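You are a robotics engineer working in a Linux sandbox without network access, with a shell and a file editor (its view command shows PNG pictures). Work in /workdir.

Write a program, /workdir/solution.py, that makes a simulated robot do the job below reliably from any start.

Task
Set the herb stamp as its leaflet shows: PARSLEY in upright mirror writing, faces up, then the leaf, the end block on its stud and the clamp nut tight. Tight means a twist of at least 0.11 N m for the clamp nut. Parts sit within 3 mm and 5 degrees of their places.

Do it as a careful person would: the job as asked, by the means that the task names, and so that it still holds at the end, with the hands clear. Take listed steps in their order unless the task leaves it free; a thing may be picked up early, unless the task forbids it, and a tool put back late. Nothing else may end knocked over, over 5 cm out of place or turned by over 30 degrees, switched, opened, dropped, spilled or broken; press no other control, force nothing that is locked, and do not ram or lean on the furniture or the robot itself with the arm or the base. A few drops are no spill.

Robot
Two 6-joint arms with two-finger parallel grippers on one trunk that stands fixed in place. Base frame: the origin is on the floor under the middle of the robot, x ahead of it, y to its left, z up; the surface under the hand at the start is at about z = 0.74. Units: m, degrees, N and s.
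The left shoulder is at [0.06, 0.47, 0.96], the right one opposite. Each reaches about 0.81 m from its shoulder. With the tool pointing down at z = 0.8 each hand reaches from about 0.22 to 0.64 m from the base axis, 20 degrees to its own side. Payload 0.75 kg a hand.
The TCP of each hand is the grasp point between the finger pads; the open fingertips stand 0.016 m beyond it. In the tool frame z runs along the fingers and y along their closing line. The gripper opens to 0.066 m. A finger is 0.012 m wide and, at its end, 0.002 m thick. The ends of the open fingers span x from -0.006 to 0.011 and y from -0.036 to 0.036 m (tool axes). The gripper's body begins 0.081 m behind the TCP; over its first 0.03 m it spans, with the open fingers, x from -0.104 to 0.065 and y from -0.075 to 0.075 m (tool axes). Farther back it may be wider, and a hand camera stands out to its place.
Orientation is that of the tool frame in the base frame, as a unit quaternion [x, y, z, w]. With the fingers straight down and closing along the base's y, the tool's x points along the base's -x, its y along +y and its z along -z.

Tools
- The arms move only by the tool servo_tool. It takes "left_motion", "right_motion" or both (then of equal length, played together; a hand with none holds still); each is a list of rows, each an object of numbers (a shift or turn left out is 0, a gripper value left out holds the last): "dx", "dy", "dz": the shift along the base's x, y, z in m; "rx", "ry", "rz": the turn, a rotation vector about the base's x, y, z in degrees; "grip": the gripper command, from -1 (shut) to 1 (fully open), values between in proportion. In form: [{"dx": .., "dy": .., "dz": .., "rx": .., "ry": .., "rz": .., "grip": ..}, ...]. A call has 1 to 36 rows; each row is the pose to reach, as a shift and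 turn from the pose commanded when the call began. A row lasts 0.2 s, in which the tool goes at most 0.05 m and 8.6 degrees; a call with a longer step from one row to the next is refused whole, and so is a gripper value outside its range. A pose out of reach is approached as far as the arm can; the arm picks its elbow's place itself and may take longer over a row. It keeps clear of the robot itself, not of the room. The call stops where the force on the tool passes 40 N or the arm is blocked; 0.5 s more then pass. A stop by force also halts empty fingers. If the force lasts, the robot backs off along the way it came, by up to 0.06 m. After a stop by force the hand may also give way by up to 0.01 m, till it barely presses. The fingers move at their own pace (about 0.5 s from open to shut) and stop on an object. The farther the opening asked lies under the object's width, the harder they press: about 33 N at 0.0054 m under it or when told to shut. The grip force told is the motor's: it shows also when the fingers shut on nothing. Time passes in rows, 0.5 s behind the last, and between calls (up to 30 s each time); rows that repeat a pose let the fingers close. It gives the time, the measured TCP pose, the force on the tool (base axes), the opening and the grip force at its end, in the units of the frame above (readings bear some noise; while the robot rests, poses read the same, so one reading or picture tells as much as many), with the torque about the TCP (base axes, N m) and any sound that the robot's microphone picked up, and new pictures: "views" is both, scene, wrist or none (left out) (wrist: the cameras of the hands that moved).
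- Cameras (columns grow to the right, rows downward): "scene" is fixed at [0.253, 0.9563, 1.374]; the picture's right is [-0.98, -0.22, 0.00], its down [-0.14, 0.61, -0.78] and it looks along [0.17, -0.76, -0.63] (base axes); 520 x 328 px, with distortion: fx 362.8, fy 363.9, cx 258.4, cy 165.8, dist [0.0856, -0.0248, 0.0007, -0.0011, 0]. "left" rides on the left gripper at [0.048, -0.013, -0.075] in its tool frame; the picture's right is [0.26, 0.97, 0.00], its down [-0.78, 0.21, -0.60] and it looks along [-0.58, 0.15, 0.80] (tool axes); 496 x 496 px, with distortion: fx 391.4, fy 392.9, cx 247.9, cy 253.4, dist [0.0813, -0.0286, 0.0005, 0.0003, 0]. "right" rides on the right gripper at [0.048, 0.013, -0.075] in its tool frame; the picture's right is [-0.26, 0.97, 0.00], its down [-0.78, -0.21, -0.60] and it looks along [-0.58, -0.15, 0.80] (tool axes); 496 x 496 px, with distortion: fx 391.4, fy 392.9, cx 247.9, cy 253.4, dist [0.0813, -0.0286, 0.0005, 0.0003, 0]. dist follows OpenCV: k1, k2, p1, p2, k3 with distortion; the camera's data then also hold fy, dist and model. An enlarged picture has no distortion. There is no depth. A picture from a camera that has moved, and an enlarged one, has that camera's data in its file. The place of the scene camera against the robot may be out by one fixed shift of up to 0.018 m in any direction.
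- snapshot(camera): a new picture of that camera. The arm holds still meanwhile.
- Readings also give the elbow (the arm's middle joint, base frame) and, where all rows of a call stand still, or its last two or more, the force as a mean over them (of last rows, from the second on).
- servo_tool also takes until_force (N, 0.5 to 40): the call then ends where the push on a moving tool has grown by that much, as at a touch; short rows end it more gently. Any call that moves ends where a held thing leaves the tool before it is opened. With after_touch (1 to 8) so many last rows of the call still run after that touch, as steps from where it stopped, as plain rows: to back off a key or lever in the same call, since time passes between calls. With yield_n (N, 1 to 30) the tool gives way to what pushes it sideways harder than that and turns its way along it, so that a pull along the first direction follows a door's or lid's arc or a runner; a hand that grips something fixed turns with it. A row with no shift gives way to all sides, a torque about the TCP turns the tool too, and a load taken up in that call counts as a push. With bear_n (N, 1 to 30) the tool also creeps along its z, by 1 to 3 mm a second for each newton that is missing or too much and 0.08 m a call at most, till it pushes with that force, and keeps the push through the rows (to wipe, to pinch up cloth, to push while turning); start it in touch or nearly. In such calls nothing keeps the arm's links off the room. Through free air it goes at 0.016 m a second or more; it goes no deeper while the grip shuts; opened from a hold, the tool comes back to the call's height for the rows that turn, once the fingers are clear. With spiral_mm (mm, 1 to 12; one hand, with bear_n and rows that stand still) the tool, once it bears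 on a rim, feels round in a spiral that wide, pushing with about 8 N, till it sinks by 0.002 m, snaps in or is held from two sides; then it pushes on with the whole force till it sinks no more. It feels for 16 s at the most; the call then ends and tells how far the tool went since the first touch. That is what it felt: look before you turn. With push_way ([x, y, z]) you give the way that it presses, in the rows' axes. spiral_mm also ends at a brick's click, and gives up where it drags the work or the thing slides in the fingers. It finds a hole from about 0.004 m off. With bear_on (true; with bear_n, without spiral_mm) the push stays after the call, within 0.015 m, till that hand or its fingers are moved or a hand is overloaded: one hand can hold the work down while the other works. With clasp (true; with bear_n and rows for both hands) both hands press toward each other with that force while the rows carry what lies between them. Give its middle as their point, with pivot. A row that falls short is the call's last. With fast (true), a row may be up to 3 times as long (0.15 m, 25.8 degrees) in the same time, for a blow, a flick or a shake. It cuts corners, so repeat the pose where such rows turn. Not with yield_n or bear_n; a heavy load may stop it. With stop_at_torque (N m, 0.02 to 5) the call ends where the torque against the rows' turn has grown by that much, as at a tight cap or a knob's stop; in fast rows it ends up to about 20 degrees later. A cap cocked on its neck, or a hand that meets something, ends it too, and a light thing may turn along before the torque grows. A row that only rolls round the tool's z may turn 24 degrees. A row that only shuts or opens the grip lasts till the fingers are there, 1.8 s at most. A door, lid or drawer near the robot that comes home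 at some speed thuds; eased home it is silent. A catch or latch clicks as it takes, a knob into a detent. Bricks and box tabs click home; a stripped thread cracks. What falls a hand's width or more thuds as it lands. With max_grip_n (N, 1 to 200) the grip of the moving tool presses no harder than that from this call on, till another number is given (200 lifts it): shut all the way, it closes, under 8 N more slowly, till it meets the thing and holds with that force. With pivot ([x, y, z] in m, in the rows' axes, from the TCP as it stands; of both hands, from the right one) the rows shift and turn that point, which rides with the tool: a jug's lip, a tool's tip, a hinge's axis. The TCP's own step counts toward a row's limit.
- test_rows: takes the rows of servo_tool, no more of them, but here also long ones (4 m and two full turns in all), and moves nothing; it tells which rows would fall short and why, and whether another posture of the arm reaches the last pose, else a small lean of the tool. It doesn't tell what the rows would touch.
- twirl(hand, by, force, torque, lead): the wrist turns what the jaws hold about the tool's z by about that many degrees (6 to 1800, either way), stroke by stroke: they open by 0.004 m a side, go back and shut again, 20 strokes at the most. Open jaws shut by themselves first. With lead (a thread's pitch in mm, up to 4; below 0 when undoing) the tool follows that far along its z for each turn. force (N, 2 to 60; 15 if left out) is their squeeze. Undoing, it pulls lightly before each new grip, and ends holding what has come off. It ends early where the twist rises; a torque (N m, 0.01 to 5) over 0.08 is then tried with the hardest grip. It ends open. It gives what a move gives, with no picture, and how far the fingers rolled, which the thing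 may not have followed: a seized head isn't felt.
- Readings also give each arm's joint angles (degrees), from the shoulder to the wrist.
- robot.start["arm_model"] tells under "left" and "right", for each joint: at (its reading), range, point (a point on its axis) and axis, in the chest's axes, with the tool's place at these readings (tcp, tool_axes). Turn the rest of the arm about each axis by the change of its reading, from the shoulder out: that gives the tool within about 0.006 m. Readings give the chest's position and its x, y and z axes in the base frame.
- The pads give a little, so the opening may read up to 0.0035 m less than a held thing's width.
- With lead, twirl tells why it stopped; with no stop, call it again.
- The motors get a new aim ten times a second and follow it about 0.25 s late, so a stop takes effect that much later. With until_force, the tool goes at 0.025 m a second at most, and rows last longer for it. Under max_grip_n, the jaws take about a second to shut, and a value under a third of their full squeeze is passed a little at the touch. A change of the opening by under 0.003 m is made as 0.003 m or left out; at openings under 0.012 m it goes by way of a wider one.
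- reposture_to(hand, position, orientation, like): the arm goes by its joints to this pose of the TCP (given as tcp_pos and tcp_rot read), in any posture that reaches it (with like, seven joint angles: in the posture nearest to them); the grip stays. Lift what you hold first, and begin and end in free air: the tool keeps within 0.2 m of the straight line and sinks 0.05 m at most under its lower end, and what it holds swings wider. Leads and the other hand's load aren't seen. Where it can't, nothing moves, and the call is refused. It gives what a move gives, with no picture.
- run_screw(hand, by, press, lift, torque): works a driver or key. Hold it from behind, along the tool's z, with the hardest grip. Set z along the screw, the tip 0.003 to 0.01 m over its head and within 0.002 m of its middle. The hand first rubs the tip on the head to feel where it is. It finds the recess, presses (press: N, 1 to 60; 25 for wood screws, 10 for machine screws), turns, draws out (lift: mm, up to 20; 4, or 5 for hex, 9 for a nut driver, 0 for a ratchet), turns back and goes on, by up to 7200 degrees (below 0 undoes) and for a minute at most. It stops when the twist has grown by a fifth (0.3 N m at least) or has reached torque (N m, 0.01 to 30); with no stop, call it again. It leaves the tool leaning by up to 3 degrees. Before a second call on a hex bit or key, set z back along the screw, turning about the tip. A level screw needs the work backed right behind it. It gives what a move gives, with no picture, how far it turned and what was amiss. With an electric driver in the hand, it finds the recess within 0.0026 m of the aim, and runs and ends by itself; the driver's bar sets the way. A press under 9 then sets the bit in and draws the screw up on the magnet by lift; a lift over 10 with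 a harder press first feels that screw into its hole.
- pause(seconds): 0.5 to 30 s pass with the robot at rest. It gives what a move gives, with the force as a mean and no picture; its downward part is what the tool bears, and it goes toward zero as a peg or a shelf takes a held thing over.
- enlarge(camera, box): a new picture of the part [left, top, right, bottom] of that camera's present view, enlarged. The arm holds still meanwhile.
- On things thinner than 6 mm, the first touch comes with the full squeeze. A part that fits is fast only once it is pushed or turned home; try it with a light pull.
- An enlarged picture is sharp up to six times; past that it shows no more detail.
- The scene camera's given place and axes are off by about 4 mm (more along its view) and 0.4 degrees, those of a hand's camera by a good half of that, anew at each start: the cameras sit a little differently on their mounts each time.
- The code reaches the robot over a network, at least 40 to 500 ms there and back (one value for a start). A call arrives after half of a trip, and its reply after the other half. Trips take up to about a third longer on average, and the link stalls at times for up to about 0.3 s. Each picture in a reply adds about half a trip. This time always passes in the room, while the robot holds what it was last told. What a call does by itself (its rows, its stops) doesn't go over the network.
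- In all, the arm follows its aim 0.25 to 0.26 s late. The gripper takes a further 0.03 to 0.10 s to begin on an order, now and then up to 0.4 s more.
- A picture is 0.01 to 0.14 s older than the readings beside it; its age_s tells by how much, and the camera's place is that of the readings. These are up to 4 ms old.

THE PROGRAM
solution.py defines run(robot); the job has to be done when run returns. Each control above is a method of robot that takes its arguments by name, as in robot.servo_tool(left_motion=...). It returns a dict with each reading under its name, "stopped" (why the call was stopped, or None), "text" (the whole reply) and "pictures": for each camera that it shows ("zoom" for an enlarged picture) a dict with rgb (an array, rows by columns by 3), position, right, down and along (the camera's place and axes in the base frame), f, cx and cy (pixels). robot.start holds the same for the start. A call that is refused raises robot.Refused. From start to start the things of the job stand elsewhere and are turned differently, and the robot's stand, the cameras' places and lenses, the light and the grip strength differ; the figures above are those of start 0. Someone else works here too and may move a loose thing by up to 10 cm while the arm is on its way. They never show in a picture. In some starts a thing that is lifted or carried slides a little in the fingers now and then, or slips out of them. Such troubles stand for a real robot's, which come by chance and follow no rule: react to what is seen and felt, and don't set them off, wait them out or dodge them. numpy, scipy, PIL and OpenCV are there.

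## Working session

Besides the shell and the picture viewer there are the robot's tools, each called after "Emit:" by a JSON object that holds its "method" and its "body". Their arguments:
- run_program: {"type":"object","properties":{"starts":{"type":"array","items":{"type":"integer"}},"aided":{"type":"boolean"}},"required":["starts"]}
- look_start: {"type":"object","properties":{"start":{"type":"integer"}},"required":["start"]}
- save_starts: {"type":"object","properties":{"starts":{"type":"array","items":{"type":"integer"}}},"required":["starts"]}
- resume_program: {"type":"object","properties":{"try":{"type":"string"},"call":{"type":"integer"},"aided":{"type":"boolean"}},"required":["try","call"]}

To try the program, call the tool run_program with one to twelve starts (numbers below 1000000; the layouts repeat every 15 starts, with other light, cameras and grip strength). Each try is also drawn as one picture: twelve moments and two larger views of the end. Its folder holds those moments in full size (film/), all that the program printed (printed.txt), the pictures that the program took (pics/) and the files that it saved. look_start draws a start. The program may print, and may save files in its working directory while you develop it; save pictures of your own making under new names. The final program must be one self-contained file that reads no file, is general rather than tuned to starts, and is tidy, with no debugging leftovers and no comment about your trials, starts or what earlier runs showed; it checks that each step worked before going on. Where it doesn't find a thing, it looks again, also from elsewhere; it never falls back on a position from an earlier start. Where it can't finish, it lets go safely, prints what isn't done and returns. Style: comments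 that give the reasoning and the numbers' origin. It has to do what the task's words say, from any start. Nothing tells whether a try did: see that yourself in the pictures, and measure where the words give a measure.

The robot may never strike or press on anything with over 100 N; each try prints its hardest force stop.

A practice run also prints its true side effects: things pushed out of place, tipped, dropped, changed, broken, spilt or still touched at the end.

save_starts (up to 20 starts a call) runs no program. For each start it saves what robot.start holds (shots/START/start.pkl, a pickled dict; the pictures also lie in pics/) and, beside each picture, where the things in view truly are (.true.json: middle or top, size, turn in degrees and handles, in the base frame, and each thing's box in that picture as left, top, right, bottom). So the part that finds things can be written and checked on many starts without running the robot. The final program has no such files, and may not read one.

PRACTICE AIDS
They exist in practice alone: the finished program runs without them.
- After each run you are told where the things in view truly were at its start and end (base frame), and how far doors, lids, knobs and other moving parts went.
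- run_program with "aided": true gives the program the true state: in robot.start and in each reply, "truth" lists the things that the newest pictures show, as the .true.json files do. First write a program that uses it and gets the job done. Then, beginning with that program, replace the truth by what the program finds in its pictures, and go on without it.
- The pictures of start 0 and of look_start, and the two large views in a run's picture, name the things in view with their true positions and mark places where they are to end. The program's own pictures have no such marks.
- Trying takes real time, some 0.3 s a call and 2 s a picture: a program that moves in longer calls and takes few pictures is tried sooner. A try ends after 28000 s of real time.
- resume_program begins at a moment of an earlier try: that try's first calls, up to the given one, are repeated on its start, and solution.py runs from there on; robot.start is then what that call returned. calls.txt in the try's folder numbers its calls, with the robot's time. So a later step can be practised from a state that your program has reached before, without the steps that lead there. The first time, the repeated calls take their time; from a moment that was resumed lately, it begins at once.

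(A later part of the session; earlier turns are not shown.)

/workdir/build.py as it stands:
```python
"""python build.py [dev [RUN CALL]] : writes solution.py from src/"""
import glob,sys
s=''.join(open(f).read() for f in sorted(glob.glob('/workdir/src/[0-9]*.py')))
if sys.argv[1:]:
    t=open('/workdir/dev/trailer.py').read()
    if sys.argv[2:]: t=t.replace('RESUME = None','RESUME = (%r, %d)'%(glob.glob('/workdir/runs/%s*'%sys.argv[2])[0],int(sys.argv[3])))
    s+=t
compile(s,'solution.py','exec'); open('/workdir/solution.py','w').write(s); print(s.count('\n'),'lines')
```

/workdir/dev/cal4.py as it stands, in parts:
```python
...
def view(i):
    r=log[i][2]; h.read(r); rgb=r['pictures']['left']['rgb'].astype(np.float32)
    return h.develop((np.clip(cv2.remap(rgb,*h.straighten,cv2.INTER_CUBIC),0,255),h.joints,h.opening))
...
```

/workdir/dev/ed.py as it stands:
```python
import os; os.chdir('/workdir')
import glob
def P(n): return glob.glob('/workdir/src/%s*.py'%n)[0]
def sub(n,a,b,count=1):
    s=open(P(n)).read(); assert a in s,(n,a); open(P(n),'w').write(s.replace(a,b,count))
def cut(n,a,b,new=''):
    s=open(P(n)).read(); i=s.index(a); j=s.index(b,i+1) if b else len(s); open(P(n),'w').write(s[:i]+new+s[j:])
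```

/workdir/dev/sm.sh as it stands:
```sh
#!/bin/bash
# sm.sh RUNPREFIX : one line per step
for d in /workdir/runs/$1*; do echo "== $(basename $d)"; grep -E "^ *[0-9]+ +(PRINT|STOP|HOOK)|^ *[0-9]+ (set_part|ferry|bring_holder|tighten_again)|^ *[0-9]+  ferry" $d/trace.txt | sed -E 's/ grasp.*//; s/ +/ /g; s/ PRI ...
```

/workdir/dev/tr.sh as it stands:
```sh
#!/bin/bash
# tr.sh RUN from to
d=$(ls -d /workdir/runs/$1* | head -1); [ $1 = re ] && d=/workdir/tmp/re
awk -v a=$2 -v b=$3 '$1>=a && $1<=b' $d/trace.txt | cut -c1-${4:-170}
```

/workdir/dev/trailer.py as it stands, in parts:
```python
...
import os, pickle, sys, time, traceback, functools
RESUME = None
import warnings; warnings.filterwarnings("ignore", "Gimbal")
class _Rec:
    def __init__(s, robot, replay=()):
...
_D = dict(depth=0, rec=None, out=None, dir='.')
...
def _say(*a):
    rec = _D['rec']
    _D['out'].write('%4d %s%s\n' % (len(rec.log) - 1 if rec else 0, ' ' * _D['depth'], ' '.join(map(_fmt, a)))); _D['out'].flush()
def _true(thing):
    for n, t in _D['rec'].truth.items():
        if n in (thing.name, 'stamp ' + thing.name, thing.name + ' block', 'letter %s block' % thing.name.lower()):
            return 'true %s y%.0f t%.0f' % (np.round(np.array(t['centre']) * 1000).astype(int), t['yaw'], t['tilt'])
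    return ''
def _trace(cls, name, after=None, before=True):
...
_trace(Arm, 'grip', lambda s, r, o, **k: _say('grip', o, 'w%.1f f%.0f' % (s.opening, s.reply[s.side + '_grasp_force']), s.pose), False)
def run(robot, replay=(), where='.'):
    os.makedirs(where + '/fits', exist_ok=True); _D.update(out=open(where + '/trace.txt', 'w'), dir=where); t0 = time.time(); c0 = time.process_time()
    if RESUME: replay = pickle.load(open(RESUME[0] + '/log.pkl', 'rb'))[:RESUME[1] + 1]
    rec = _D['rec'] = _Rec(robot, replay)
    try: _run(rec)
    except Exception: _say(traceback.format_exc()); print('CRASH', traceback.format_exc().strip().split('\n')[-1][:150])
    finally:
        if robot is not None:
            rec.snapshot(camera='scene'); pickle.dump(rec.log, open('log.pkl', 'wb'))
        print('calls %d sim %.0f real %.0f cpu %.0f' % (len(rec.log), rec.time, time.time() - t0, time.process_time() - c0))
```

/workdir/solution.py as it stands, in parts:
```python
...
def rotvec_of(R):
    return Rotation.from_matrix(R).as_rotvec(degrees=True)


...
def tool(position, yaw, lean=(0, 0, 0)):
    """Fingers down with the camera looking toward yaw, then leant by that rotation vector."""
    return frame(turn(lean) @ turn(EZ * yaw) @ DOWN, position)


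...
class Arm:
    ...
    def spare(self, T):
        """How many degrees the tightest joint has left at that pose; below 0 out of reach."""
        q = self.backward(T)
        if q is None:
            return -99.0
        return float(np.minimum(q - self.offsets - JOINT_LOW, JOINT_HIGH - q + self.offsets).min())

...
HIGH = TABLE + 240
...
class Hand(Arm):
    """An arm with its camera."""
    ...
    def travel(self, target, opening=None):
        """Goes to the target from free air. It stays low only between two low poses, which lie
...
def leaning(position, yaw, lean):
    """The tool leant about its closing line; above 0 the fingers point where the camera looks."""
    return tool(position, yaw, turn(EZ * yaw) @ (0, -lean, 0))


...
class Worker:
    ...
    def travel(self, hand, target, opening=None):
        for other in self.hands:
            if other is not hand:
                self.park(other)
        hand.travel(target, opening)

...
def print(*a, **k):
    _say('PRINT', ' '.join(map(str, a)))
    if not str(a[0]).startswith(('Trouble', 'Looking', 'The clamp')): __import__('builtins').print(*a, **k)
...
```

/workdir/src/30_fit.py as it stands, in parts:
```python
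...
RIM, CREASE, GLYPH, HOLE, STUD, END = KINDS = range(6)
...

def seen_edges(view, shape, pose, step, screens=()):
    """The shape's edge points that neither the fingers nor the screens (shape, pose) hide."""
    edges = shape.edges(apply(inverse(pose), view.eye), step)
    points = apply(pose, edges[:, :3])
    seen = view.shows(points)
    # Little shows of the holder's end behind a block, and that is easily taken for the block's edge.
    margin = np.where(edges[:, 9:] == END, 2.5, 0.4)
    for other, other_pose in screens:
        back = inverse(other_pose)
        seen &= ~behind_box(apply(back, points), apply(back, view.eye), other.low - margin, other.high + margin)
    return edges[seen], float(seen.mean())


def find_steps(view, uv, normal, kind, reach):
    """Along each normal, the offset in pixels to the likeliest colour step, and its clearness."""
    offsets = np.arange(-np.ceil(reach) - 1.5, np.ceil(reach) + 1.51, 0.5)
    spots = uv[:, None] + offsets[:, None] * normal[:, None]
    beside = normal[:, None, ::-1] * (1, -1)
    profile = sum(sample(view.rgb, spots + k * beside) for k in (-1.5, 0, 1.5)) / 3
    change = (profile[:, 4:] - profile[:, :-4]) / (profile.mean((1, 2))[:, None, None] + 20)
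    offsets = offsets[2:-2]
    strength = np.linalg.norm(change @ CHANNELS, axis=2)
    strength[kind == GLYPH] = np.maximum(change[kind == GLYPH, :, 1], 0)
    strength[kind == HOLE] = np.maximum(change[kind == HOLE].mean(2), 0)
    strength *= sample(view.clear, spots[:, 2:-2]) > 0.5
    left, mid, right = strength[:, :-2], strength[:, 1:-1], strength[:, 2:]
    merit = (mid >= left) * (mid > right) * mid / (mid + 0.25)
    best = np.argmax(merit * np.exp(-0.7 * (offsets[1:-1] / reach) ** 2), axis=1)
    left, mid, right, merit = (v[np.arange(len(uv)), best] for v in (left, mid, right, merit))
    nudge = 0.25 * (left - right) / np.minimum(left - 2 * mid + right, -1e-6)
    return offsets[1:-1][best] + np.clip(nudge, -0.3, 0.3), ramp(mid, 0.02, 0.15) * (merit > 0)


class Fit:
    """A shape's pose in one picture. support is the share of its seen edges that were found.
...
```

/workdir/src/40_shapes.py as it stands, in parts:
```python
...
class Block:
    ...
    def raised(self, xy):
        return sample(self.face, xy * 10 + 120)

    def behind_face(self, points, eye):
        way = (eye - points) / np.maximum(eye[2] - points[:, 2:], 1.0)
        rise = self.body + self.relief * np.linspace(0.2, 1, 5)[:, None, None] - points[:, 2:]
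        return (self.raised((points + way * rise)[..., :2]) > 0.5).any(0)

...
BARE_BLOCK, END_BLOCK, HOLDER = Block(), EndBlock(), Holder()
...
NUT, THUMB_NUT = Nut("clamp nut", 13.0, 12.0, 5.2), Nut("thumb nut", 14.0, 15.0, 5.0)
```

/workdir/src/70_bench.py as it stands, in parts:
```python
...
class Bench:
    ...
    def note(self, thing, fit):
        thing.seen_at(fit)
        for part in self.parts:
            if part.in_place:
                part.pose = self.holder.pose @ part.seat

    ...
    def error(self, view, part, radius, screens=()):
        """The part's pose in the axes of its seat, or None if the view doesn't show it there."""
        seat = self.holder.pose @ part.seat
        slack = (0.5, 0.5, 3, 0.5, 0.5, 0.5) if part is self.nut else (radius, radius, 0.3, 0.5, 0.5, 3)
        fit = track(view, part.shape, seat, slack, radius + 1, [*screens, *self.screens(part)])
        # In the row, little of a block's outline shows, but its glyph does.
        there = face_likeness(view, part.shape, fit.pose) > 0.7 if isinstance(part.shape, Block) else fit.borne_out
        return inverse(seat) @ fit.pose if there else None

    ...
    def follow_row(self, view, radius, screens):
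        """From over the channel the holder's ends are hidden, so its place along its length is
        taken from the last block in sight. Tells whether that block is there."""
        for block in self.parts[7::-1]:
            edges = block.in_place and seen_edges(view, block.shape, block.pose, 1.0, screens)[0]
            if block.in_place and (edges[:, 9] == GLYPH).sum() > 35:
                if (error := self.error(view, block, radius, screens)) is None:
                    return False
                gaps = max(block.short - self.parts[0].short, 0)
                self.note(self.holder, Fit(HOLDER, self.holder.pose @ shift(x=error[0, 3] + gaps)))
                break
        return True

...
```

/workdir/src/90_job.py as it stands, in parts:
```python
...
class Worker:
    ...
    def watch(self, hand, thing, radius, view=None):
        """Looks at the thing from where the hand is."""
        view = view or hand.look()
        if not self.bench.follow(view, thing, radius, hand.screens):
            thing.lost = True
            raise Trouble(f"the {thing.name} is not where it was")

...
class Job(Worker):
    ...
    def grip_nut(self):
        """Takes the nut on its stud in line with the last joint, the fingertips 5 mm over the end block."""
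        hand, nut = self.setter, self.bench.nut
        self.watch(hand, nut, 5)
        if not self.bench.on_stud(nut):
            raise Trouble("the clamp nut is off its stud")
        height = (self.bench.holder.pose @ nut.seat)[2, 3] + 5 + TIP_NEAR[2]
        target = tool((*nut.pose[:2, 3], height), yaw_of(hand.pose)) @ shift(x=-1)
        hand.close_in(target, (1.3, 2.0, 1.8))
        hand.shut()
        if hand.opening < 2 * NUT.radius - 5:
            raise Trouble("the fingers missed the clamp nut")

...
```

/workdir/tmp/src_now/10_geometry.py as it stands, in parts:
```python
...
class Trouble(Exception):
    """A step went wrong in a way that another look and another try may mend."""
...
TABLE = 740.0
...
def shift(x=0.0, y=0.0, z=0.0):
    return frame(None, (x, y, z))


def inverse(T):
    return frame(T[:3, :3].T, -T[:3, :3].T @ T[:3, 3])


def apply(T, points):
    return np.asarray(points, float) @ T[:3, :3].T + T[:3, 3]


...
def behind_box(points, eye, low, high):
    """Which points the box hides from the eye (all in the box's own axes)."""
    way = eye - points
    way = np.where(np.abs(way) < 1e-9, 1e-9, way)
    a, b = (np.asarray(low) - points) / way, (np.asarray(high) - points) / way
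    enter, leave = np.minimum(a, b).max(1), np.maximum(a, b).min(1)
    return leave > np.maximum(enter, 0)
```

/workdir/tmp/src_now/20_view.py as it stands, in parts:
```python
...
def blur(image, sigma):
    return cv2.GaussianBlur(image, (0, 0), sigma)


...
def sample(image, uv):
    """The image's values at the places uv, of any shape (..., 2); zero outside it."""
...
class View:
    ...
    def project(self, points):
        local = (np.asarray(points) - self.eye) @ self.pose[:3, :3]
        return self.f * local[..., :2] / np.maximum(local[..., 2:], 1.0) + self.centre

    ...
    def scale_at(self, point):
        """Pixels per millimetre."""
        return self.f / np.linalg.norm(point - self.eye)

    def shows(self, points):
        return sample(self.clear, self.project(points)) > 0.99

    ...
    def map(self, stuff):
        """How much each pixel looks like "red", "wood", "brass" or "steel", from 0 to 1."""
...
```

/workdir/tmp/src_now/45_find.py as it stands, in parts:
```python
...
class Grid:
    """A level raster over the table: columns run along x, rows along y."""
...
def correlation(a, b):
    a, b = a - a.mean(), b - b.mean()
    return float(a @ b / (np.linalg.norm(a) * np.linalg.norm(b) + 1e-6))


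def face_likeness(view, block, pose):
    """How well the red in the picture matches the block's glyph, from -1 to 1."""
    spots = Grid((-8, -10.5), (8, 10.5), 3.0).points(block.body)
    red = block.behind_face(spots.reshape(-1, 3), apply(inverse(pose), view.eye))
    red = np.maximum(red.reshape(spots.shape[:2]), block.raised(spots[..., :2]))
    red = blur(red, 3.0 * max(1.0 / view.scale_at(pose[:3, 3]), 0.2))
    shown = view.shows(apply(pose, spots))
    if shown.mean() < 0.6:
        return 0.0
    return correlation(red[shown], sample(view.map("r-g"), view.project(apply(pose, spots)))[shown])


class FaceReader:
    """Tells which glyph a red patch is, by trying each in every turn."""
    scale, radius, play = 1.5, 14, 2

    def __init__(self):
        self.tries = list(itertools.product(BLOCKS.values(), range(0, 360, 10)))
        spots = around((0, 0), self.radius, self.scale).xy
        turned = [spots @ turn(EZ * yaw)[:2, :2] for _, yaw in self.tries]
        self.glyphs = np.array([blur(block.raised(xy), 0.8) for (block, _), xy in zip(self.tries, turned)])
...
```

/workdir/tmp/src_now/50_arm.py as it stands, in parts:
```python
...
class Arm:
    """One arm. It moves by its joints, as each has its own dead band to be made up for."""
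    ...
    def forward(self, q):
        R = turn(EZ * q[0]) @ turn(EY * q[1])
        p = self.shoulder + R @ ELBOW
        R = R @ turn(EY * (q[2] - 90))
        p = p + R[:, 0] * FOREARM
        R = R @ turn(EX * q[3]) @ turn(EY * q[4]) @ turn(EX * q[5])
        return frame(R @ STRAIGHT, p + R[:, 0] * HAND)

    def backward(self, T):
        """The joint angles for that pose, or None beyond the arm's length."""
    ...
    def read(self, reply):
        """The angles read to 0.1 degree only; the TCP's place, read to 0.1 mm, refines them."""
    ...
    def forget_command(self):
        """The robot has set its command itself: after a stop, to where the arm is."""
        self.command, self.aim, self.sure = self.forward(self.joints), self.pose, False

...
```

View /workdir/tmp/m.png

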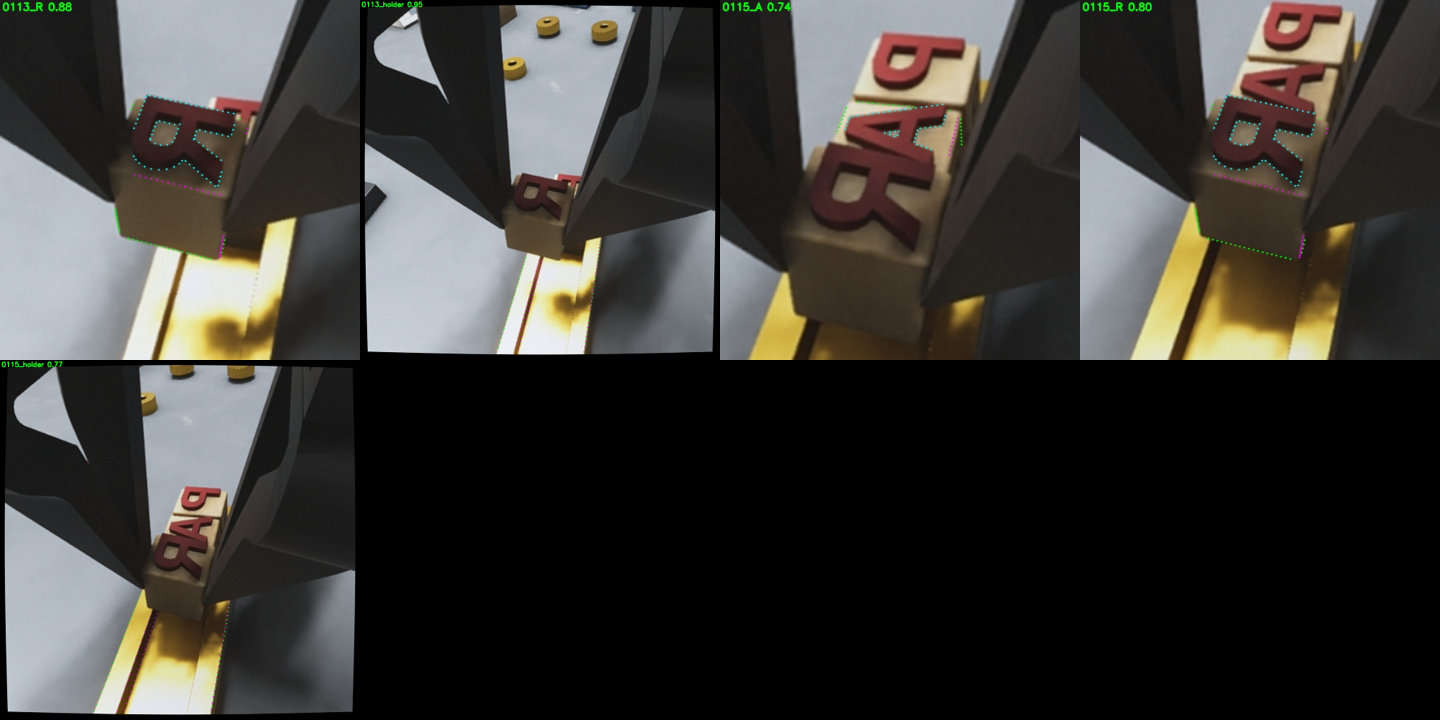

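```bash
cd /workdir/dev; cat > _e.py <<'EOF'
from ed import *
cut('30','def seen_edges(','def find_steps(','''def screened(view, points, screens, margin=0.4):
    """Which points lie behind one of the screens, each a shape and its pose."""
    hidden = np.zeros(len(points), bool)
    for shape, pose in screens:
        back = inverse(pose)
        hidden |= behind_box(apply(back, points), apply(back, view.eye), shape.low - margin, shape.high + margin)
    return hidden


def seen_edges(view, shape, pose, step, screens=()):
    """The shape's edge points that neither the fingers nor the screens hide, and their share."""
    edges = shape.edges(apply(inverse(pose), view.eye), step)
    points = apply(pose, edges[:, :3])
    # Little shows of the holder's end behind a block, and that is easily taken for the block's edge.
    seen = view.shows(points) & ~screened(view, points, screens, np.where(edges[:, 9:] == END, 2.5, 0.4))
    return edges[seen], float(seen.mean())


''')
cut('45','def face_likeness(','class FaceReader','''def face_likeness(view, block, pose, screens=()):
    """How well the red in the picture matches the block's glyph, from -1 to 1."""
    grid = Grid((-8, -10.5), (8, 10.5), 3.0)
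    spots = grid.points(block.body).reshape(-1, 3)
    red = np.maximum(block.behind_face(spots, apply(inverse(pose), view.eye)), block.raised(spots[:, :2]))
    red = blur(red.reshape(grid.xy.shape[:2]), 3.0 * max(1.0 / view.scale_at(pose[:3, 3]), 0.2)).ravel()
    points = apply(pose, spots)
    shown = view.shows(points) & ~screened(view, points, screens, 1.0)
    if shown.mean() < (0.25 if screens else 0.6):
        return 0.0
    return correlation(red[shown], sample(view.map("r-g"), view.project(points[shown])))


''')
sub('70','''        there = face_likeness(view, part.shape, fit.pose) > 0.7 if isinstance(part.shape, Block) else fit.borne_out
''','''        there = (face_likeness(view, part.shape, fit.pose, screens) > 0.7 if isinstance(part.shape, Block)
                 else fit.borne_out)
''')
sub('70','''            edges = block.in_place and seen_edges(view, block.shape, block.pose, 1.0, screens)[0]
            if block.in_place and (edges[:, 9] == GLYPH).sum() > 35:
''','''            if block.in_place and (seen_edges(view, block.shape, block.pose, 1.0, screens)[0][:, 9] == GLYPH).sum() > 35:
''')
sub('90','''            raise Trouble("the clamp nut is off its stud")
''','''            raise Trouble("the clamp nut is off its stud")
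        # Each stroke drags the holder a little, and the nut tells by how much.
        drag = (nut.pose - holder.pose @ nut.seat)[:2, 3]
        self.bench.note(holder, Fit(HOLDER, shift(*drag) @ holder.pose))
''')
sub('90','''        hand, nut = self.setter, self.bench.nut
        self.watch(hand, nut, 5)
''','''        hand, nut, holder = self.setter, self.bench.nut, self.bench.holder
        self.watch(hand, nut, 5)
''')
sub('90','''height = (self.bench.holder.pose @ nut.seat)[2, 3] + 5''','''height = (holder.pose @ nut.seat)[2, 3] + 5''')
EOF
python _e.py; cd ..; grep -h -B3 -A3 "STOP.*left the\|STOP.*slip" runs/0[23]*/trace.txt | cut -c1-210 | head -70
```

```text
 383   PRINT b 13.5 -0.3 22.9 -112.0 71.0 False
 384   PRINT b 10.9 -0.31 22.7 -112.0 71.0 False
 385   PRINT b 8.0 -0.22 22.6 -112.0 71.0 False
 386   STOP stopped in row 1 (left hand): the held thing left the tool; the commanded pose is now the measured one
 386   PRINT b 5.3 0.01 0.0 -110.0 73.0 True
 387   PRINT b 3.0 -0.02 0.0 -110.0 73.0 False
 388   PRINT b 0.8 -0.02 0.0 -110.0 73.0 False
--
 844    move l [360.2 324.2 820.0|y-140.0 l0.0] off [ 2.6 -0.5  1.6] F [-0.4  0.  -1. ] w20.9
 845    track L sup 0.88 seen 0.57 d [-0.3 0.1 -2.6|-0.0 3.1 0.2] -> [363.0 323.6 791.0|0.2 3.2 -140.0]
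 845    hold [0.0 0.1 -30.5|-0.0 3.1 0.2] w20.9 at [363.0 323.6 791.0|0.2 3.2 -140.0] true [363 318 806] y-141 t3
 846    STOP stopped in row 7 (left hand): the held thing left the tool; the commanded pose is now the measured one
 846    move l [361.2 325.1 770.0|y-140.2 l3.1] off [-2.6  1.8  0.6] F [-0.6  0.2  1.3] w0.0
 846 PRINT Trouble: stopped in row 7 (left hand): the held thing left the tool; the commanded pose is now the measured one
 846 recover
--
 462    grip 0 w24.7 f33 [387.7 -41.4 757.4|y30.1 l0.4]
 462  set_on_stud clamp nut
 462   line_up [-83.0 0.0 38.0|0.0 0.0 0.0] (0.80 0.80 2.00)
 463     STOP stopped in row 13 (right hand): the held thing left the tool; the commanded pose is now the measured one
 463     move r [292.8 -77.0 809.1|y-11.6 l0.0] off [0.7 1.3 0.5] F [-1.3 -0.7 -0.3] w0.0
 463 PRINT Trouble: stopped in row 13 (right hand): the held thing left the tool; the commanded pose is now the measured one
 463 recover
--
 486     track clamp nut sup 0.88 seen 1.00 d [-0.3 -0.4 -1.4|0.4 -0.8 0.0] -> [465.1 -106.3 765.4|0.4 -0.8 0.0]
 486     seen clamp nut [ 465.1 -106.3  771.4] y0.0 true [ 465 -108  771] y-48 t0
 487     grip 0 w24.6 f20 [464.6 -106.4 785.9|y-158.3 l0.1]
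 490    STOP stopped in row 3 (right hand): the held thing left the tool; the commanded pose is now the measured one
 490    roll 162.00 at 161.7 twist 0.02 F [0.5 0.8 0.6] w0.0
 490   nut_gap
 491     track clamp nut sup 0.30 seen 0.36 d [3.2 -1.5 -0.2|0.0 0.2 0.0] -> [468.3 -107.8 765.1|0.0 0.2 0.0]
--
 100    seen A [408.4 250.7 754.8] y25.8 true [403 250 755] y26 t0
 101    grip 0 w16.0 f21 [410.4 249.9 768.5|y-63.5 l5.6]
 101  put_down left [360.0 -28.0 740.0|0.0 0.0 30.0]
 102    STOP stopped in row 7 (left hand): the held thing left the tool; the commanded pose is now the measured one
 102    move l [360.9 -29.6 820.5|y-60.0 l5.0] off [ 52.6 230.3  -0.7] F [-0.4  0.6  1. ] w0.0
 102 PRINT Trouble: stopped in row 7 (left hand): the held thing left the tool; the commanded pose is now the measured one
 102 recover
--
 202    move l [565.4 408.6 821.2|y-60.0 l30.0] off [ 2.3 -0.2  4.5] F [ 1.4  0.5 -0.5] w20.9
 203    track S sup 0.86 seen 0.74 d [0.6 -0.6 0.0|-1.1 -0.2 -0.3] -> [570.7 404.8 796.5|-1.7 -0.2 119.8]
 203    hold [-10.5 0.6 -27.6|-0.9 -30.2 179.7] w20.9 at [570.7 404.8 796.5|-1.7 -0.2 119.8] true [568 405 810] y119 t1
 204    STOP stopped in row 4 (left hand): the held thing left the tool; the commanded pose is now the measured one
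 204    move l [565.4 407.9 768.9|y-60.0 l30.0] off [-0.8  0.2 22.7] F [-0.3  0.4  0.3] w0.0
 204 PRINT Trouble: stopped in row 4 (left hand): the held thing left the tool; the commanded pose is now the measured one
 204 recover
--
 199    seen P [308.5   0.9 762.5] y149.5 true [306   3 763] y150 t0
 200    grip 0 w20.7 f32 [308.9 0.8 776.6|y-30.9 l0.2]
 200  put_down right [280.0 -140.0 740.0|0.0 0.0 140.0]
 201    STOP stopped in row 4 (right hand): the held thing left the tool; the commanded pose is now the measured one
 201    move r [280.3 -140.3 829.0|y-40.0 l0.0] off [ 27.1 139.8  -1. ] F [-1.9 -0.2 -1.1] w0.0
 201 PRINT Trouble: stopped in row 4 (right hand): the held thing left the tool; the commanded pose is now the measured one
 201 recover
--
 386  tighten
 388    roll 162.00 at 161.8 twist 0.02 F [-3.7 -2.3  5.5] w25.0
 389    grip 38.00 w38.0 f0 [460.6 -110.7 781.1|y-122.6 l0.6]
 391    STOP stopped in row 5 (right hand): the held thing left the tool; the commanded pose is now the measured one
 391    roll -162.00 at -27.2 twist -0.01 F [-0.3 -0.8 -0.2] w38.4
 391   grip_nut
 392     track clamp nut sup 0.93 seen 1.00 d [-1.3 -1.5 -0.9|-0.4 0.1 -0.0] -> [461.3 -111.4 770.3|-0.4 0.1 -0.0]
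```

```bash
cd /workdir; python - <<'EOF'
t=open('dev/trailer.py').read()
t=t.replace("RESUME = None\n","RESUME = None\nDROP = 0\n")
t=t.replace("def run(robot, replay=(), where='.'):",'''_send = Arm.send
def _dropping(self, poses, opening=None, views="none", **options):
    if DROP and self.held and self.held.shape is not HOLDER and len(poses) > 5 and not options:
        rng = _D.setdefault('rng', np.random.default_rng(int(abs(1e4 * self.robot.start['left_tcp_pos'][0] + 1e6 * self.robot.start['right_tcp_pos'][1]))))
        k = int(rng.integers(2, len(poses) - 1)); low = apply(self.forward(self.backward(poses[k]) + self.offsets) @ self.hold, self.held.corners)[:, 2].min()
        if rng.random() < DROP * (1 if self.held.shape in (NUT, END_BLOCK) else 0.5) and low > TABLE + 17 and _D.setdefault('drops', 0) < 7:
            _D['drops'] += 1; w = self.opening
            _send(self, poses[:k]); _send(self, poses[k:k + 2], w + 5); _send(self, [self.command] * 4, 0)
            self.robot.snapshot(camera='scene'); self.read(self.robot.pause(seconds=0.5)); self.forget_command()
            _say('PRINT', 'DROP', self.held.name, 'from', self.pose @ self.hold, _true(self.held), 'holder', _true(_D['job'].bench.holder))
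            return 'the held thing left the tool'
    return _send(self, poses, opening, views, **options)
Arm.send = _dropping
_trace(Job, '__init__', lambda s, r, *a: _D.update(job=s), False)
def run(robot, replay=(), where='.'):''')
open('dev/trailer.py','w').write(t)
b=open('build.py').read()
b=b.replace("    s+=t\n","    s+=t.replace('DROP = 0','DROP = %s'%(sys.argv[1][4:] if sys.argv[1].startswith('drop') else 0))\n")
open('build.py','w').write(b)
EOF
python build.py drop0.2; rm -rf snap/src_037; cp -r src snap/src_037
```

```text
2342 lines
```

Emit:
{"method": "run_program", "body": {"starts": [158,159], "aided": true}}

```text
start 158: the program ran to its end; ended at 1082 s after 413 calls; force stops 1, the hardest at 48 N; side effects: none; picture: runs/037_start158/film.png
truly, at the start (base frame, m): stamp holder middle [0.327, -0.011, 0.758], turned 83.0 degrees; letter e block middle [0.471, 0.503, 0.755], turned 5.0 degrees; letter s block middle [0.47, 0.116, 0.755], turned -27.0 degrees; letter a block middle [0.532, 0.475, 0.755], turned -34.0 degrees; letter p block middle [0.56, 0.181, 0.755], turned -139.0 degrees; leaf block middle [0.712, 0.416, 0.755], turned 39.0 degrees; letter y block middle [0.506, 0.198, 0.755], turned 45.0 degrees; letter r block middle [0.309, 0.264, 0.755], turned -154.0 degrees; letter l block middle [0.38, 0.167, 0.755], turned 44.0 degrees; end block middle [0.495, -0.078, 0.748], turned -115.0 degrees; clamp nut middle [0.437, 0.023, 0.746], turned -15.0 degrees; letter t block middle [0.539, 0.329, 0.763], turned -90.0 degrees; letter f block middle [0.487, 0.413, 0.763], turned -90.0 degrees; thumb nut middle [0.444, -0.22, 0.747], turned -90.0 degrees; letter board middle [0.539, 0.35, 0.746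], turned -90.0 degrees; letter v block middle [0.591, 0.287, 0.763], turned -90.0 degrees
truly, at the end (base frame, m): stamp holder middle [0.401, 0.08, 0.758], turned 38.0 degrees; letter e block middle [0.185, 0.246, 0.748], turned -130.0 degrees; letter s block middle [0.428, 0.101, 0.763], turned 38.0 degrees; letter a block middle [0.454, 0.122, 0.763], turned 38.0 degrees; letter p block middle [0.468, 0.132, 0.763], turned 38.0 degrees; leaf block middle [0.712, 0.416, 0.755], turned 39.0 degrees; letter y block middle [0.506, 0.198, 0.755], turned 45.0 degrees; letter r block middle [0.441, 0.111, 0.763], turned 38.0 degrees; letter l block middle [0.414, 0.09, 0.763], turned 38.0 degrees; end block middle [0.495, -0.078, 0.748], turned -115.0 degrees; clamp nut middle [0.436, 0.191, 0.746], turned -10.0 degrees; clover die middle [0.459, -0.59, 0.747], turned -90.0 degrees; square die middle [0.464, -0.67, 0.747], turned -90.0 degrees; piston middle [0.541, -0.555, 0.753], turned -90.0 degrees; letter f block middle [0.487, 0.413, 0.763], turned -90.0 degrees; clay slug middle [0.629, -0.615, 0.767], turned -90.0 degrees
Not done, as stopped in row 18 (right hand): the force on the tool passed its limit at 48 N (the readings are from after the stop); the commanded pose is now the measured one. Still to be set: E, Y, leaf, end block, clamp nut
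calls 414 sim 1082 real 459 cpu 136

start 159: the program ran to its end; ended at 1414 s after 586 calls; force stops 0; side effects: none; picture: runs/037_start159/film.png
truly, at the start (base frame, m): stamp holder middle [0.379, -0.039, 0.758], turned 149.0 degrees; letter e block middle [0.616, 0.005, 0.755], turned -88.0 degrees; letter s block middle [0.541, 0.328, 0.755], turned 13.0 degrees; letter a block middle [0.656, 0.106, 0.755], turned 19.0 degrees; letter p block middle [0.687, 0.226, 0.755], turned -81.0 degrees; leaf block middle [0.532, -0.178, 0.755], turned 130.0 degrees; letter y block middle [0.682, 0.293, 0.755], turned -134.0 degrees; letter r block middle [0.349, 0.059, 0.755], turned -47.0 degrees; letter l block middle [0.297, 0.11, 0.755], turned -109.0 degrees; end block middle [0.538, -0.073, 0.748], turned -168.0 degrees; clamp nut middle [0.499, -0.29, 0.746], turned 117.0 degrees; letter f block middle [0.487, 0.213, 0.763], turned -90.0 degrees; letter t block middle [0.539, 0.129, 0.763], turned -90.0 degrees; letter board middle [0.539, 0.15, 0.746], turned -90.0 degrees; letter b block middle [0.591, 0.171, 0.763], turned -90.0 degrees; letter v block middle [0.591, 0.087, 0.763], turned -90.0 degrees
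truly, at the end (base frame, m): stamp holder middle [0.378, -0.041, 0.758], turned 150.0 degrees; letter e block middle [0.616, 0.005, 0.755], turned -88.0 degrees; letter s block middle [0.541, 0.328, 0.755], turned 13.0 degrees; letter a block middle [0.321, -0.008, 0.763], turned 150.0 degrees; letter p block middle [0.305, 0.001, 0.763], turned 150.0 degrees; leaf block middle [0.532, -0.178, 0.755], turned 130.0 degrees; letter y block middle [0.682, 0.293, 0.755], turned -134.0 degrees; letter r block middle [0.345, -0.106, 0.755], turned -60.0 degrees; letter l block middle [0.297, 0.11, 0.755], turned -109.0 degrees; end block middle [0.538, -0.073, 0.748], turned -168.0 degrees; clamp nut middle [0.499, -0.29, 0.746], turned 117.0 degrees; bridge bar middle [0.439, -0.555, 0.746], turned -87.0 degrees; ribbon die middle [0.449, -0.71, 0.747], turned -90.0 degrees; thumb nut middle [0.444, -0.42, 0.747], turned -90.0 degrees; thumb nut middle [0.514, -0.41, 0.747], turned -90.0 degrees; piston middle [0.541, -0.755, 0.753], turned -90.0 degrees
Not done, as the held thing left the tool. Still to be set: R, S, L, E, Y, leaf, end block, clamp nut
calls 587 sim 1414 real 525 cpu 115
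```

```bash
cd /workdir; bash dev/sm.sh 037 130 3500
```

```text
== 037_start158
 42 bring_holder;42 ferry clamp nut;71 bring_holder;71 ferry S;100 + P;119 DROP P from [479.5 125.9 751.7|0.2 -0.0 36.0] true [471 122 764] y36 t3 holder true [405 75 758] y36 t0;119 !held thing left the tool;133 + P;159 + A;180 DROP A from [464.3 118.8 751.4|-0.1 -0.1 36.5] true [458 116 764] y36 t0 holder true [404 76 758] y37 t0;180 !held thing left the tool;186 DROP A from [342.2 249.8 953.5|-0.1 -0.8 30.5] true [328 229 755] y35 t0 holder true [403 77 758] y37 t0;186 !held thing left the tool;186 Looking for the A;193 + A;207 DROP A from [456.0 115.7 762.3|8.7 -0.0 37.4] true [451 113 764] y37 t5 holder true [403 77 758] y37 t0;207 !held thing left the tool;219 + A;242 + R;267 + S;289 + L;303 DROP L from [415.4 87.7 759.7|9.1 -0.1 37.8] true [410 84 763] y37 t1 holder true [402 78 758] y38 t0;303 !held thing left the tool;308 !something lies where the L was to go;321 + L;344 + E;356 DROP E from [359.0 122.5 857.0|5.8 0.1 38.5] true [185 246 748] y-130 t90 holder true [401 80 758] y38 t0;356 !held thing left the tool;356 Looking for the E;406 ferry E;409 STOP stopped in row 18 (right hand): the force on the tool passed its limit at 48 N (the readings are from after th;409 !stopped in row 18 (right hand): the force on the tool passed its limit at 48 N (the readings are from after the stop);the c;409 Not done, as stopped in row 18 (right hand): the force on the tool passed its limit at 48 N (the readings are from after the ;413 calls 414 sim 1082 real 459 cpu 136;

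== 037_start159
 43 ferry P;60 + P;86 ferry A;104 + A;118 DROP A from [328.7 -11.2 799.9|9.0 0.1 149.0] true [293 72 751] y-50 t90 holder true [379 -39 758] y149 t0;118 !held thing left the tool;118 Looking for the A;131 ferry A;138 !something is in the hand's way;144 ferry A;151 !something is in the hand's way;157 ferry A;164 !something is in the hand's way;170 ferry A;177 !something is in the hand's way;183 ferry A;190 !something is in the hand's way;196 ferry A;203 !something is in the hand's way;209 ferry A;216 !something is in the hand's way;222 ferry A;229 !something is in the hand's way;235 ferry A;242 !something is in the hand's way;248 ferry A;255 !something is in the hand's way;261 ferry A;268 !something is in the hand's way;274 ferry A;281 !something is in the hand's way;287 ferry A;294 !something is in the hand's way;300 ferry A;307 !something is in the hand's way;313 ferry A;320 !something is in the hand's way;326 ferry A;333 !something is in the hand's way;339 ferry A;346 !something is in the hand's way;352 ferry A;369 Looking for the A;376 + A;396 DROP A from [325.5 -7.0 750.9|-0.4 0.2 148.7] true [327 -8 765] y149 t0 holder true [379 -39 758] y149 t0;396 !held thing left the tool;409 + A;430 DROP A from [327.4 -8.6 748.0|-0.1 -0.0 149.1] true [325 -7 765] y149 t3 holder true [379 -40 758] y149 t0;430 !held thing left the tool;443 + A;464 DROP A from [325.4 -7.4 749.9|-0.3 -0.0 149.3] true [323 -6 764] y150 t2 holder true [379 -39 758] y149 t0;464 !held thing left the tool;477 + A;501 ferry R;518 + R;537 DROP R from [346.1 -20.8 748.5|0.0 0.1 149.1] true [345 -20 764] y149 t2 holder true [379 -40 758] y150 t0;537 !held thing left the tool;551 + R;573 DROP R from [336.2 -16.4 749.4|0.2 -0.0 149.5] true [336 -15 763] y149 t0 holder true [379 -40 758] y150 t0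;573 !held thing left the tool;573 Not done, as the held thing left the tool. Still to be set: R, S, L, E, Y, leaf, end block, clamp nut;586 calls 587 sim 1414 real 525 cpu 115;
```

```bash
cd /workdir; bash dev/tr.sh 037_start159 118 152 170 | grep -v "sits\|track [PARSLEY] " | head -70; grep "  take A" runs/037_start159/trace.txt | cut -c1-80
```

```text
 118     PRINT DROP A from [328.7 -11.2 799.9|9.0 0.1 149.0] true [293  72 751] y-50 t90 holder true [379 -39 758] y149 t0
 118     move r [330.4 -6.9 830.1|y148.6 l9.0] off [-0.2 -0.1 -1.8] F [-1.3 -2.2  0.4] w0.0
 118 PRINT Trouble: the held thing left the tool
 118 recover
 118  seek A
 118   PRINT Looking for the A
 118   look_over [329.8  -9.2 814.6] 130 955.00
 119     renewed right [330.9 -6.0 828.6|y148.9 l8.7] 326.10
 122     move r [260.0 -600.0 980.0|y-0.0 l0.0] off [-1.  -0.5  0.2] F [ 0.3 -0.2 -0.8] w0.0
 124     move l [342.8 132.8 955.0|y-100.0 l20.0] off [ 0.2 -0.5  0.2] F [-1.6 -0.1  0.4] w65.9
 125  found A [308.8 80.7 752.3|90.0 0.0 -49.2] true [293  72 751] y-50 t90
 125 inspect
 127   move l [260.0 600.0 980.0|y-0.0 l0.0] off [-1.7  1.3  1.2] F [ 0.3 -0.2 -0.3] w65.9
 130   move r [428.3 -69.8 844.7|y148.6 l0.0] off [ 0.7 -1.4  4.2] F [-2.  -3.3 -0.2] w66.1
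 131   track holder sup 0.96 seen 0.83 d [-0.3 0.1 0.2|0.3 1.1 0.0] -> [381.5 -41.4 739.9|0.3 1.1 148.6]
 131   seen holder [381.4 -41.3 747.9] y148.6 true [379 -39 758] y149 t0
 131 ferry A
 131  take A grasp(right w17 lean-25 skew9 along0 cost152)
 133    move r [279.6 49.6 810.1|y-130.2 l25.0] off [ 0.7 -1.4  0. ] F [-0.6 -0.1 -1.1] w38.0
 134    track None sup 0.89 seen 1.00 d [-3.3 -3.9 0.7|1.0 -1.1 -3.9] -> [306.2 82.7 748.4|90.9 3.9 -50.3]
 134    seen A [294.7  73.2 748.1] y-50.3 true [293  72 751] y-50 t90
 135    move r [291.6 69.7 756.1|y-131.3 l25.0] off [-10.3 -10.8  31.4] F [-0.8 -3.3  1.1] w38.0
 136    track None sup 0.92 seen 1.00 d [0.5 1.0 0.6|0.2 0.1 -1.6] -> [306.1 82.0 749.1|90.2 1.6 -50.2]
 136    seen A [294.6  72.5 749.1] y-50.2 true [293  72 751] y-50 t90
 137    move r [291.6 68.9 757.1|y-131.2 l25.0] off [-11.2 -14.9  26.3] F [-0.9 -3.4 -0.3] w38.0
 138    move r [293.1 70.4 755.6|y-131.2 l25.0] off [-10.6 -14.7  25. ] F [-1.8 -1.3 -0.6] w38.0
 138 PRINT Trouble: something is in the hand's way
 138 recover
 139   grip 52.00 w52.0 f0 [281.5 57.4 781.3|y-131.4 l24.3]
 140   move r [266.5 40.4 831.4|y-131.4 l24.3] off [ -9.8 -11.   25.3] F [ 1.1  3.1 -0.1] w52.0
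 140 inspect
 141   renewed right [256.9 29.7 856.9|y-131.1 l24.3] 385.60
 143   move r [428.4 -69.9 844.9|y148.6 l0.0] off [-0.1  0.5  0. ] F [-0.6  0.2 -0.3] w66.1
 144   track holder sup 0.96 seen 0.83 d [-0.2 -0.1 -0.1|0.3 1.2 0.1] -> [381.6 -41.3 739.8|0.3 1.2 148.7]
 144   seen holder [381.5 -41.2 747.7] y148.7 true [379 -39 758] y149 t0
 144 ferry A
 144  take A grasp(right w17 lean-25 skew9 along0 cost396)
 146    move r [276.2 51.5 806.9|y-131.2 l25.0] off [-0.3 -1.6  0.3] F [ 0.5  0.7 -0.7] w38.0
 147    track None sup 0.82 seen 1.00 d [-0.5 -2.3 -0.7|-0.2 -0.2 -1.9] -> [306.3 82.8 746.8|89.8 1.9 -50.5]
 147    seen A [294.8  73.3 746.9] y-50.5 true [293  72 751] y-50 t90
 148    move r [291.7 69.8 754.9|y-131.5 l25.0] off [ -8.1 -11.   26.8] F [-1.6 -3.   1.7] w38.0
 149    track None sup 0.93 seen 1.00 d [0.4 2.6 0.7|0.1 0.4 -2.8] -> [305.9 82.0 749.5|90.1 2.8 -50.1]
 149    seen A [294.5  72.5 749.5] y-50.1 true [293  72 751] y-50 t90
 150    move r [291.5 69.0 757.5|y-131.1 l25.0] off [ -5.8 -12.2  21.6] F [-0.6 -0.9 -0.4] w38.0
 151    move r [293.0 70.5 756.0|y-131.1 l25.0] off [ -6.2 -12.9  21.8] F [-0.4 -1.4  0.1] w38.0
 151 PRINT Trouble: something is in the hand's way
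 151 recover
 152   grip 52.00 w52.0 f0 [286.8 57.7 777.9|y-131.2 l24.7]
  86  take A grasp(left w17 lean40 skew18 along0 cost253)
 104  take A grasp(right w22 lean0 skew0 along0 cost0)
 131  take A grasp(right w17 lean-25 skew9 along0 cost152)
 144  take A grasp(right w17 lean-25 skew9 along0 cost396)
 157  take A grasp(right w17 lean-25 skew9 along0 cost490)
 170  take A grasp(right w17 lean-25 skew9 along0 cost591)
 183  take A grasp(right w17 lean-25 skew9 along0 cost691)
 196  take A grasp(right w17 lean-25 skew9 along0 cost791)
 209  take A grasp(right w17 lean-25 skew9 along0 cost888)
 222  take A grasp(right w17 lean-25 skew9 along0 cost991)
 235  take A grasp(right w17 lean-25 skew9 along0 cost1091)
 248  take A grasp(right w17 lean-25 skew9 along0 cost1189)
 261  take A grasp(right w17 lean-25 skew9 along0 cost1292)
 274  take A grasp(right w17 lean-25 skew9 along0 cost1390)
 287  take A grasp(right w17 lean-25 skew9 along0 cost1490)
 300  take A grasp(right w17 lean-25 skew9 along0 cost1592)
 313  take A grasp(right w17 lean-25 skew9 along0 cost1689)
 326  take A grasp(right w17 lean-25 skew9 along0 cost1790)
 339  take A grasp(right w17 lean-25 skew9 along0 cost1887)
 352  take A grasp(left w17 lean35 skew18 along0 cost340)
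 376  take A grasp(right w22 lean0 skew0 along0 cost0)
 409  take A grasp(right w22 lean0 skew0 along0 cost0)
 443  take A grasp(right w22 lean0 skew0 along0 cost0)
 477  take A grasp(right w22 lean0 skew0 along0 cost0)
```

```bash
cd /workdir; bash dev/tr.sh 037_start158 356 413 170 | grep -v "sits\|track [PARSLEY] " | tail -32
```

```text
 403     track holder sup 0.94 seen 0.32 d [1.7 -4.2 -5.6|-5.6 0.5 0.4] -> [408.8 80.0 740.7|-5.6 0.5 38.2]
 403     track holder sup 0.98 seen 0.14 d [1.2 -0.4 -0.5|-0.9 0.1 -0.8] -> [411.0 79.2 734.5|-0.9 0.1 38.3]
 403     track holder sup 0.99 seen 0.15 d [1.0 1.6 -0.5|-0.6 0.1 0.6] -> [414.6 78.0 726.8|-0.6 0.1 38.3]
 403     track holder sup 0.97 seen 0.14 d [0.5 -1.0 -0.8|-1.3 0.2 0.7] -> [405.9 80.9 745.3|-1.3 0.2 38.2]
 403    holder [406.8  81.6 750.4] y38 up1.0 true [401  80 758] y38 t0
 403    P [473.5 133.5 765.2] y38 up1.0 true [468 132 763] y38 t0
 403    A [460.1 123.  765.2] y38 up1.0 true [454 122 763] y38 t0
 403    R [446.7 112.6 765.2] y38 up1.0 true [441 111 763] y38 t0
 403    S [433.2 102.1 765.2] y38 up1.0 true [428 101 763] y38 t0
 403    L [419.8  91.7 765.2] y38 up1.0 true [414  90 763] y38 t0
 403    E [ 756.6 -420.6  767.9] y86 up0.0 true [185 246 748] y-130 t90
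 403    Y [511.3 199.7 756.7] y45 up1.0 true [506 198 755] y45 t0
 403    leaf [717.6 418.8 756.7] y39 up1.0 true [712 416 755] y39 t0
 403    end block [502.1 -76.7 751.2] y-115 up1.0 true [495 -78 748] y-115 t0
 403    clamp nut [442.5 193.4 745.6] y0 up1.0 true [436 191 746] y-10 t0
 403  found E [741.7 -419.4 767.9|90.0 0.0 85.6] true [185 246 748] y-130 t90
 403 inspect
 405   move l [363.4 47.8 847.4|y37.9 l0.0] off [-2.1 -1.8 -0. ] F [-0.5 -1.2 -0.5] w65.5
 406   track holder sup 0.95 seen 0.71 d [-1.0 -0.4 0.8|0.1 0.4 0.3] -> [406.3 80.7 743.1|0.1 0.4 38.2]
 406   seen holder [406.3  80.7 751.1] y38.2 true [401  80 758] y38 t0
 406 ferry E
 406  take E grasp(right w17 lean40 skew0 along0 cost78)
 408    move l [260.0 600.0 980.0|y-0.0 l0.0] off [ 0.4 -0.7  0.9] F [0.8 0.3 0.4] w65.5
 409    STOP stopped in row 18 (right hand): the force on the tool passed its limit at 48 N (the readings are from after th
 409    move r [715.3 -417.4 821.6|y-4.4 l40.0] off [-183.   -15.4   99. ] F [-2.4 -0.2  4.4] w34.7
 409 PRINT Trouble: stopped in row 18 (right hand): the force on the tool passed its limit at 48 N (the readings are from after the stop); the commanded pose is now the m
 409 PRINT Not done, as stopped in row 18 (right hand): the force on the tool passed its limit at 48 N (the readings are from after the stop); the commanded pose is now t
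 409 withdraw
 409  recover
 410   renewed right [530.8 -433.2 920.7|y-12.5 l14.9] 1075.90
 412   move r [260.0 -600.0 980.0|y-0.0 l0.0] off [-0.1  0.8 -0.2] F [-0.3  0.7 -0.7] w32.0
 413 PRINT calls 414 sim 1082 real 459 cpu 136
```

```bash
cd /workdir; grep -l "test_rows" dev/*.py runs/*/solution.py 2>/dev/null; for f in $(grep -l "fall.* short\|falls short" runs/*/printed.txt | head -3); do echo $f; grep -m6 "short" $f | cut -c1-600; done
```

```text
dev/exp_trailer.py
runs/003_start0/solution.py
runs/015_start7/solution.py
runs/024_start8/solution.py
runs/025_start0/solution.py
runs/029_start8/solution.py
runs/030_start135/solution.py
runs/030_start136/solution.py
runs/030_start137/solution.py
runs/030_start139/solution.py
runs/030_start141/solution.py
runs/030_start142/solution.py
runs/030_start144/solution.py
runs/030_start145/solution.py
runs/031_start144/solution.py
runs/031_start146/solution.py
runs/032_start143/solution.py
runs/032_start147/solution.py
runs/033_start148/solution.py
runs/033_start149/solution.py
runs/033_start150/solution.py
runs/033_start151/solution.py
runs/033_start152/solution.py
runs/033_start153/solution.py
runs/033_start154/solution.py
runs/033_start155/solution.py
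runs/036_start163/solution.py
runs/036_start165/solution.py
runs/037_start158/solution.py
runs/037_start159/solution.py
runs/003_start0/printed.txt
{'stopped': None, 'text': 'left hand would fall short: row 8, 9, 10, 11 (row 8: the arm is stretched; short by 0.028 m and 0.0 degrees; no clear posture reaches the last pose from here)', 'left hand would fall short': 'row 8, 9, 10, 11 (row 8: the arm is stretched; short by 0.028 m and 0.0 degrees; no clear posture reaches the last pose from here)', 'truth': [{'name': 'stamp holder', 'centre': [0.312, 0.169, 0.758], 'size': [0.206, 0.038, 0.035], 'yaw': -68.0, 'tilt': 0, 'foot_top_z': [0.74, 0.775]}, {'name': 'letter e block', 'centre': [0.596, 0.322, 0.755], 'size': [0.017, 0.022, 0.03], 'yaw
runs/025_start0/printed.txt
{'rz': 10} left hand would fall short: row 6 (row 6: joint 6 at its end (1 is at the shoulder); short by 0.004 m and 3.0 degrees; no clear posture reaches the last pose from here; it does with the tool turned by [3.0, -15.0, 1.0] degrees about the base axes)
{'rz': -20} left hand would fall short: row 5, 6 (row 5: joint 2 at its end (1 is at the shoulder); short by 0.003 m and 2.0 degrees; no clear posture reaches the last pose from here; it does with the tool turned by [-8.0, -13.0, 1.0] degrees about the base axes)
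runs/029_start8/printed.txt
dict_keys(['stopped', 'text', 'left hand would fall short'])
left hand would fall short: row 19, 20, 21 (row 19: the arm would meet the robot's body; short by 0.006 m and 0.0 degrees; no clear posture reaches the last pose from here)
```

```bash
cd /workdir; python build.py >/dev/null; cat >> solution.py <<'EOF'

import re, pickle
def run(robot):
    out=[]
    for side,ys in (('left',(80,300)),('right',(-250,70))):
        h=Hand(robot,side)
        other=Hand(robot,'right' if side=='left' else 'left')
        other.travel(tool((260, np.sign(other.shoulder[1]) * 600, HIGH), 0))
        for y in ys:
            for yaw in range(-180,180,45):
                base=tool((380,y,860),yaw)
                if h.spare(base)<3: continue
                try: h.travel(base)
                except Trouble as t: continue
                for lean in (-40,-25,0,25,45):
                  for z in (757,830):
                    xs=np.arange(340,160,-6.0)
                    poses=[leaning((380,y,860),yaw,lean),leaning((350,y,z),yaw,lean)]+[leaning((x,y,z),yaw,lean) for x in xs]
                    rows=[dict(zip(("dx","dy","dz","rx","ry","rz"),map(float,np.r_[(T[:3,3]-h.command[:3,3])/1000,rotvec_of(T[:3,:3]@h.command[:3,:3].T)]))) for T in poses]
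                    try: r=robot.test_rows(**{side+'_motion':rows})['text']
                    except robot.Refused as e: r='REF '+str(e)
                    out.append((side,y,yaw,lean,z,r,poses))
    pickle.dump(out,open('keep.pkl','wb')); print(len(out))
EOF
```

```text
(no output)
```

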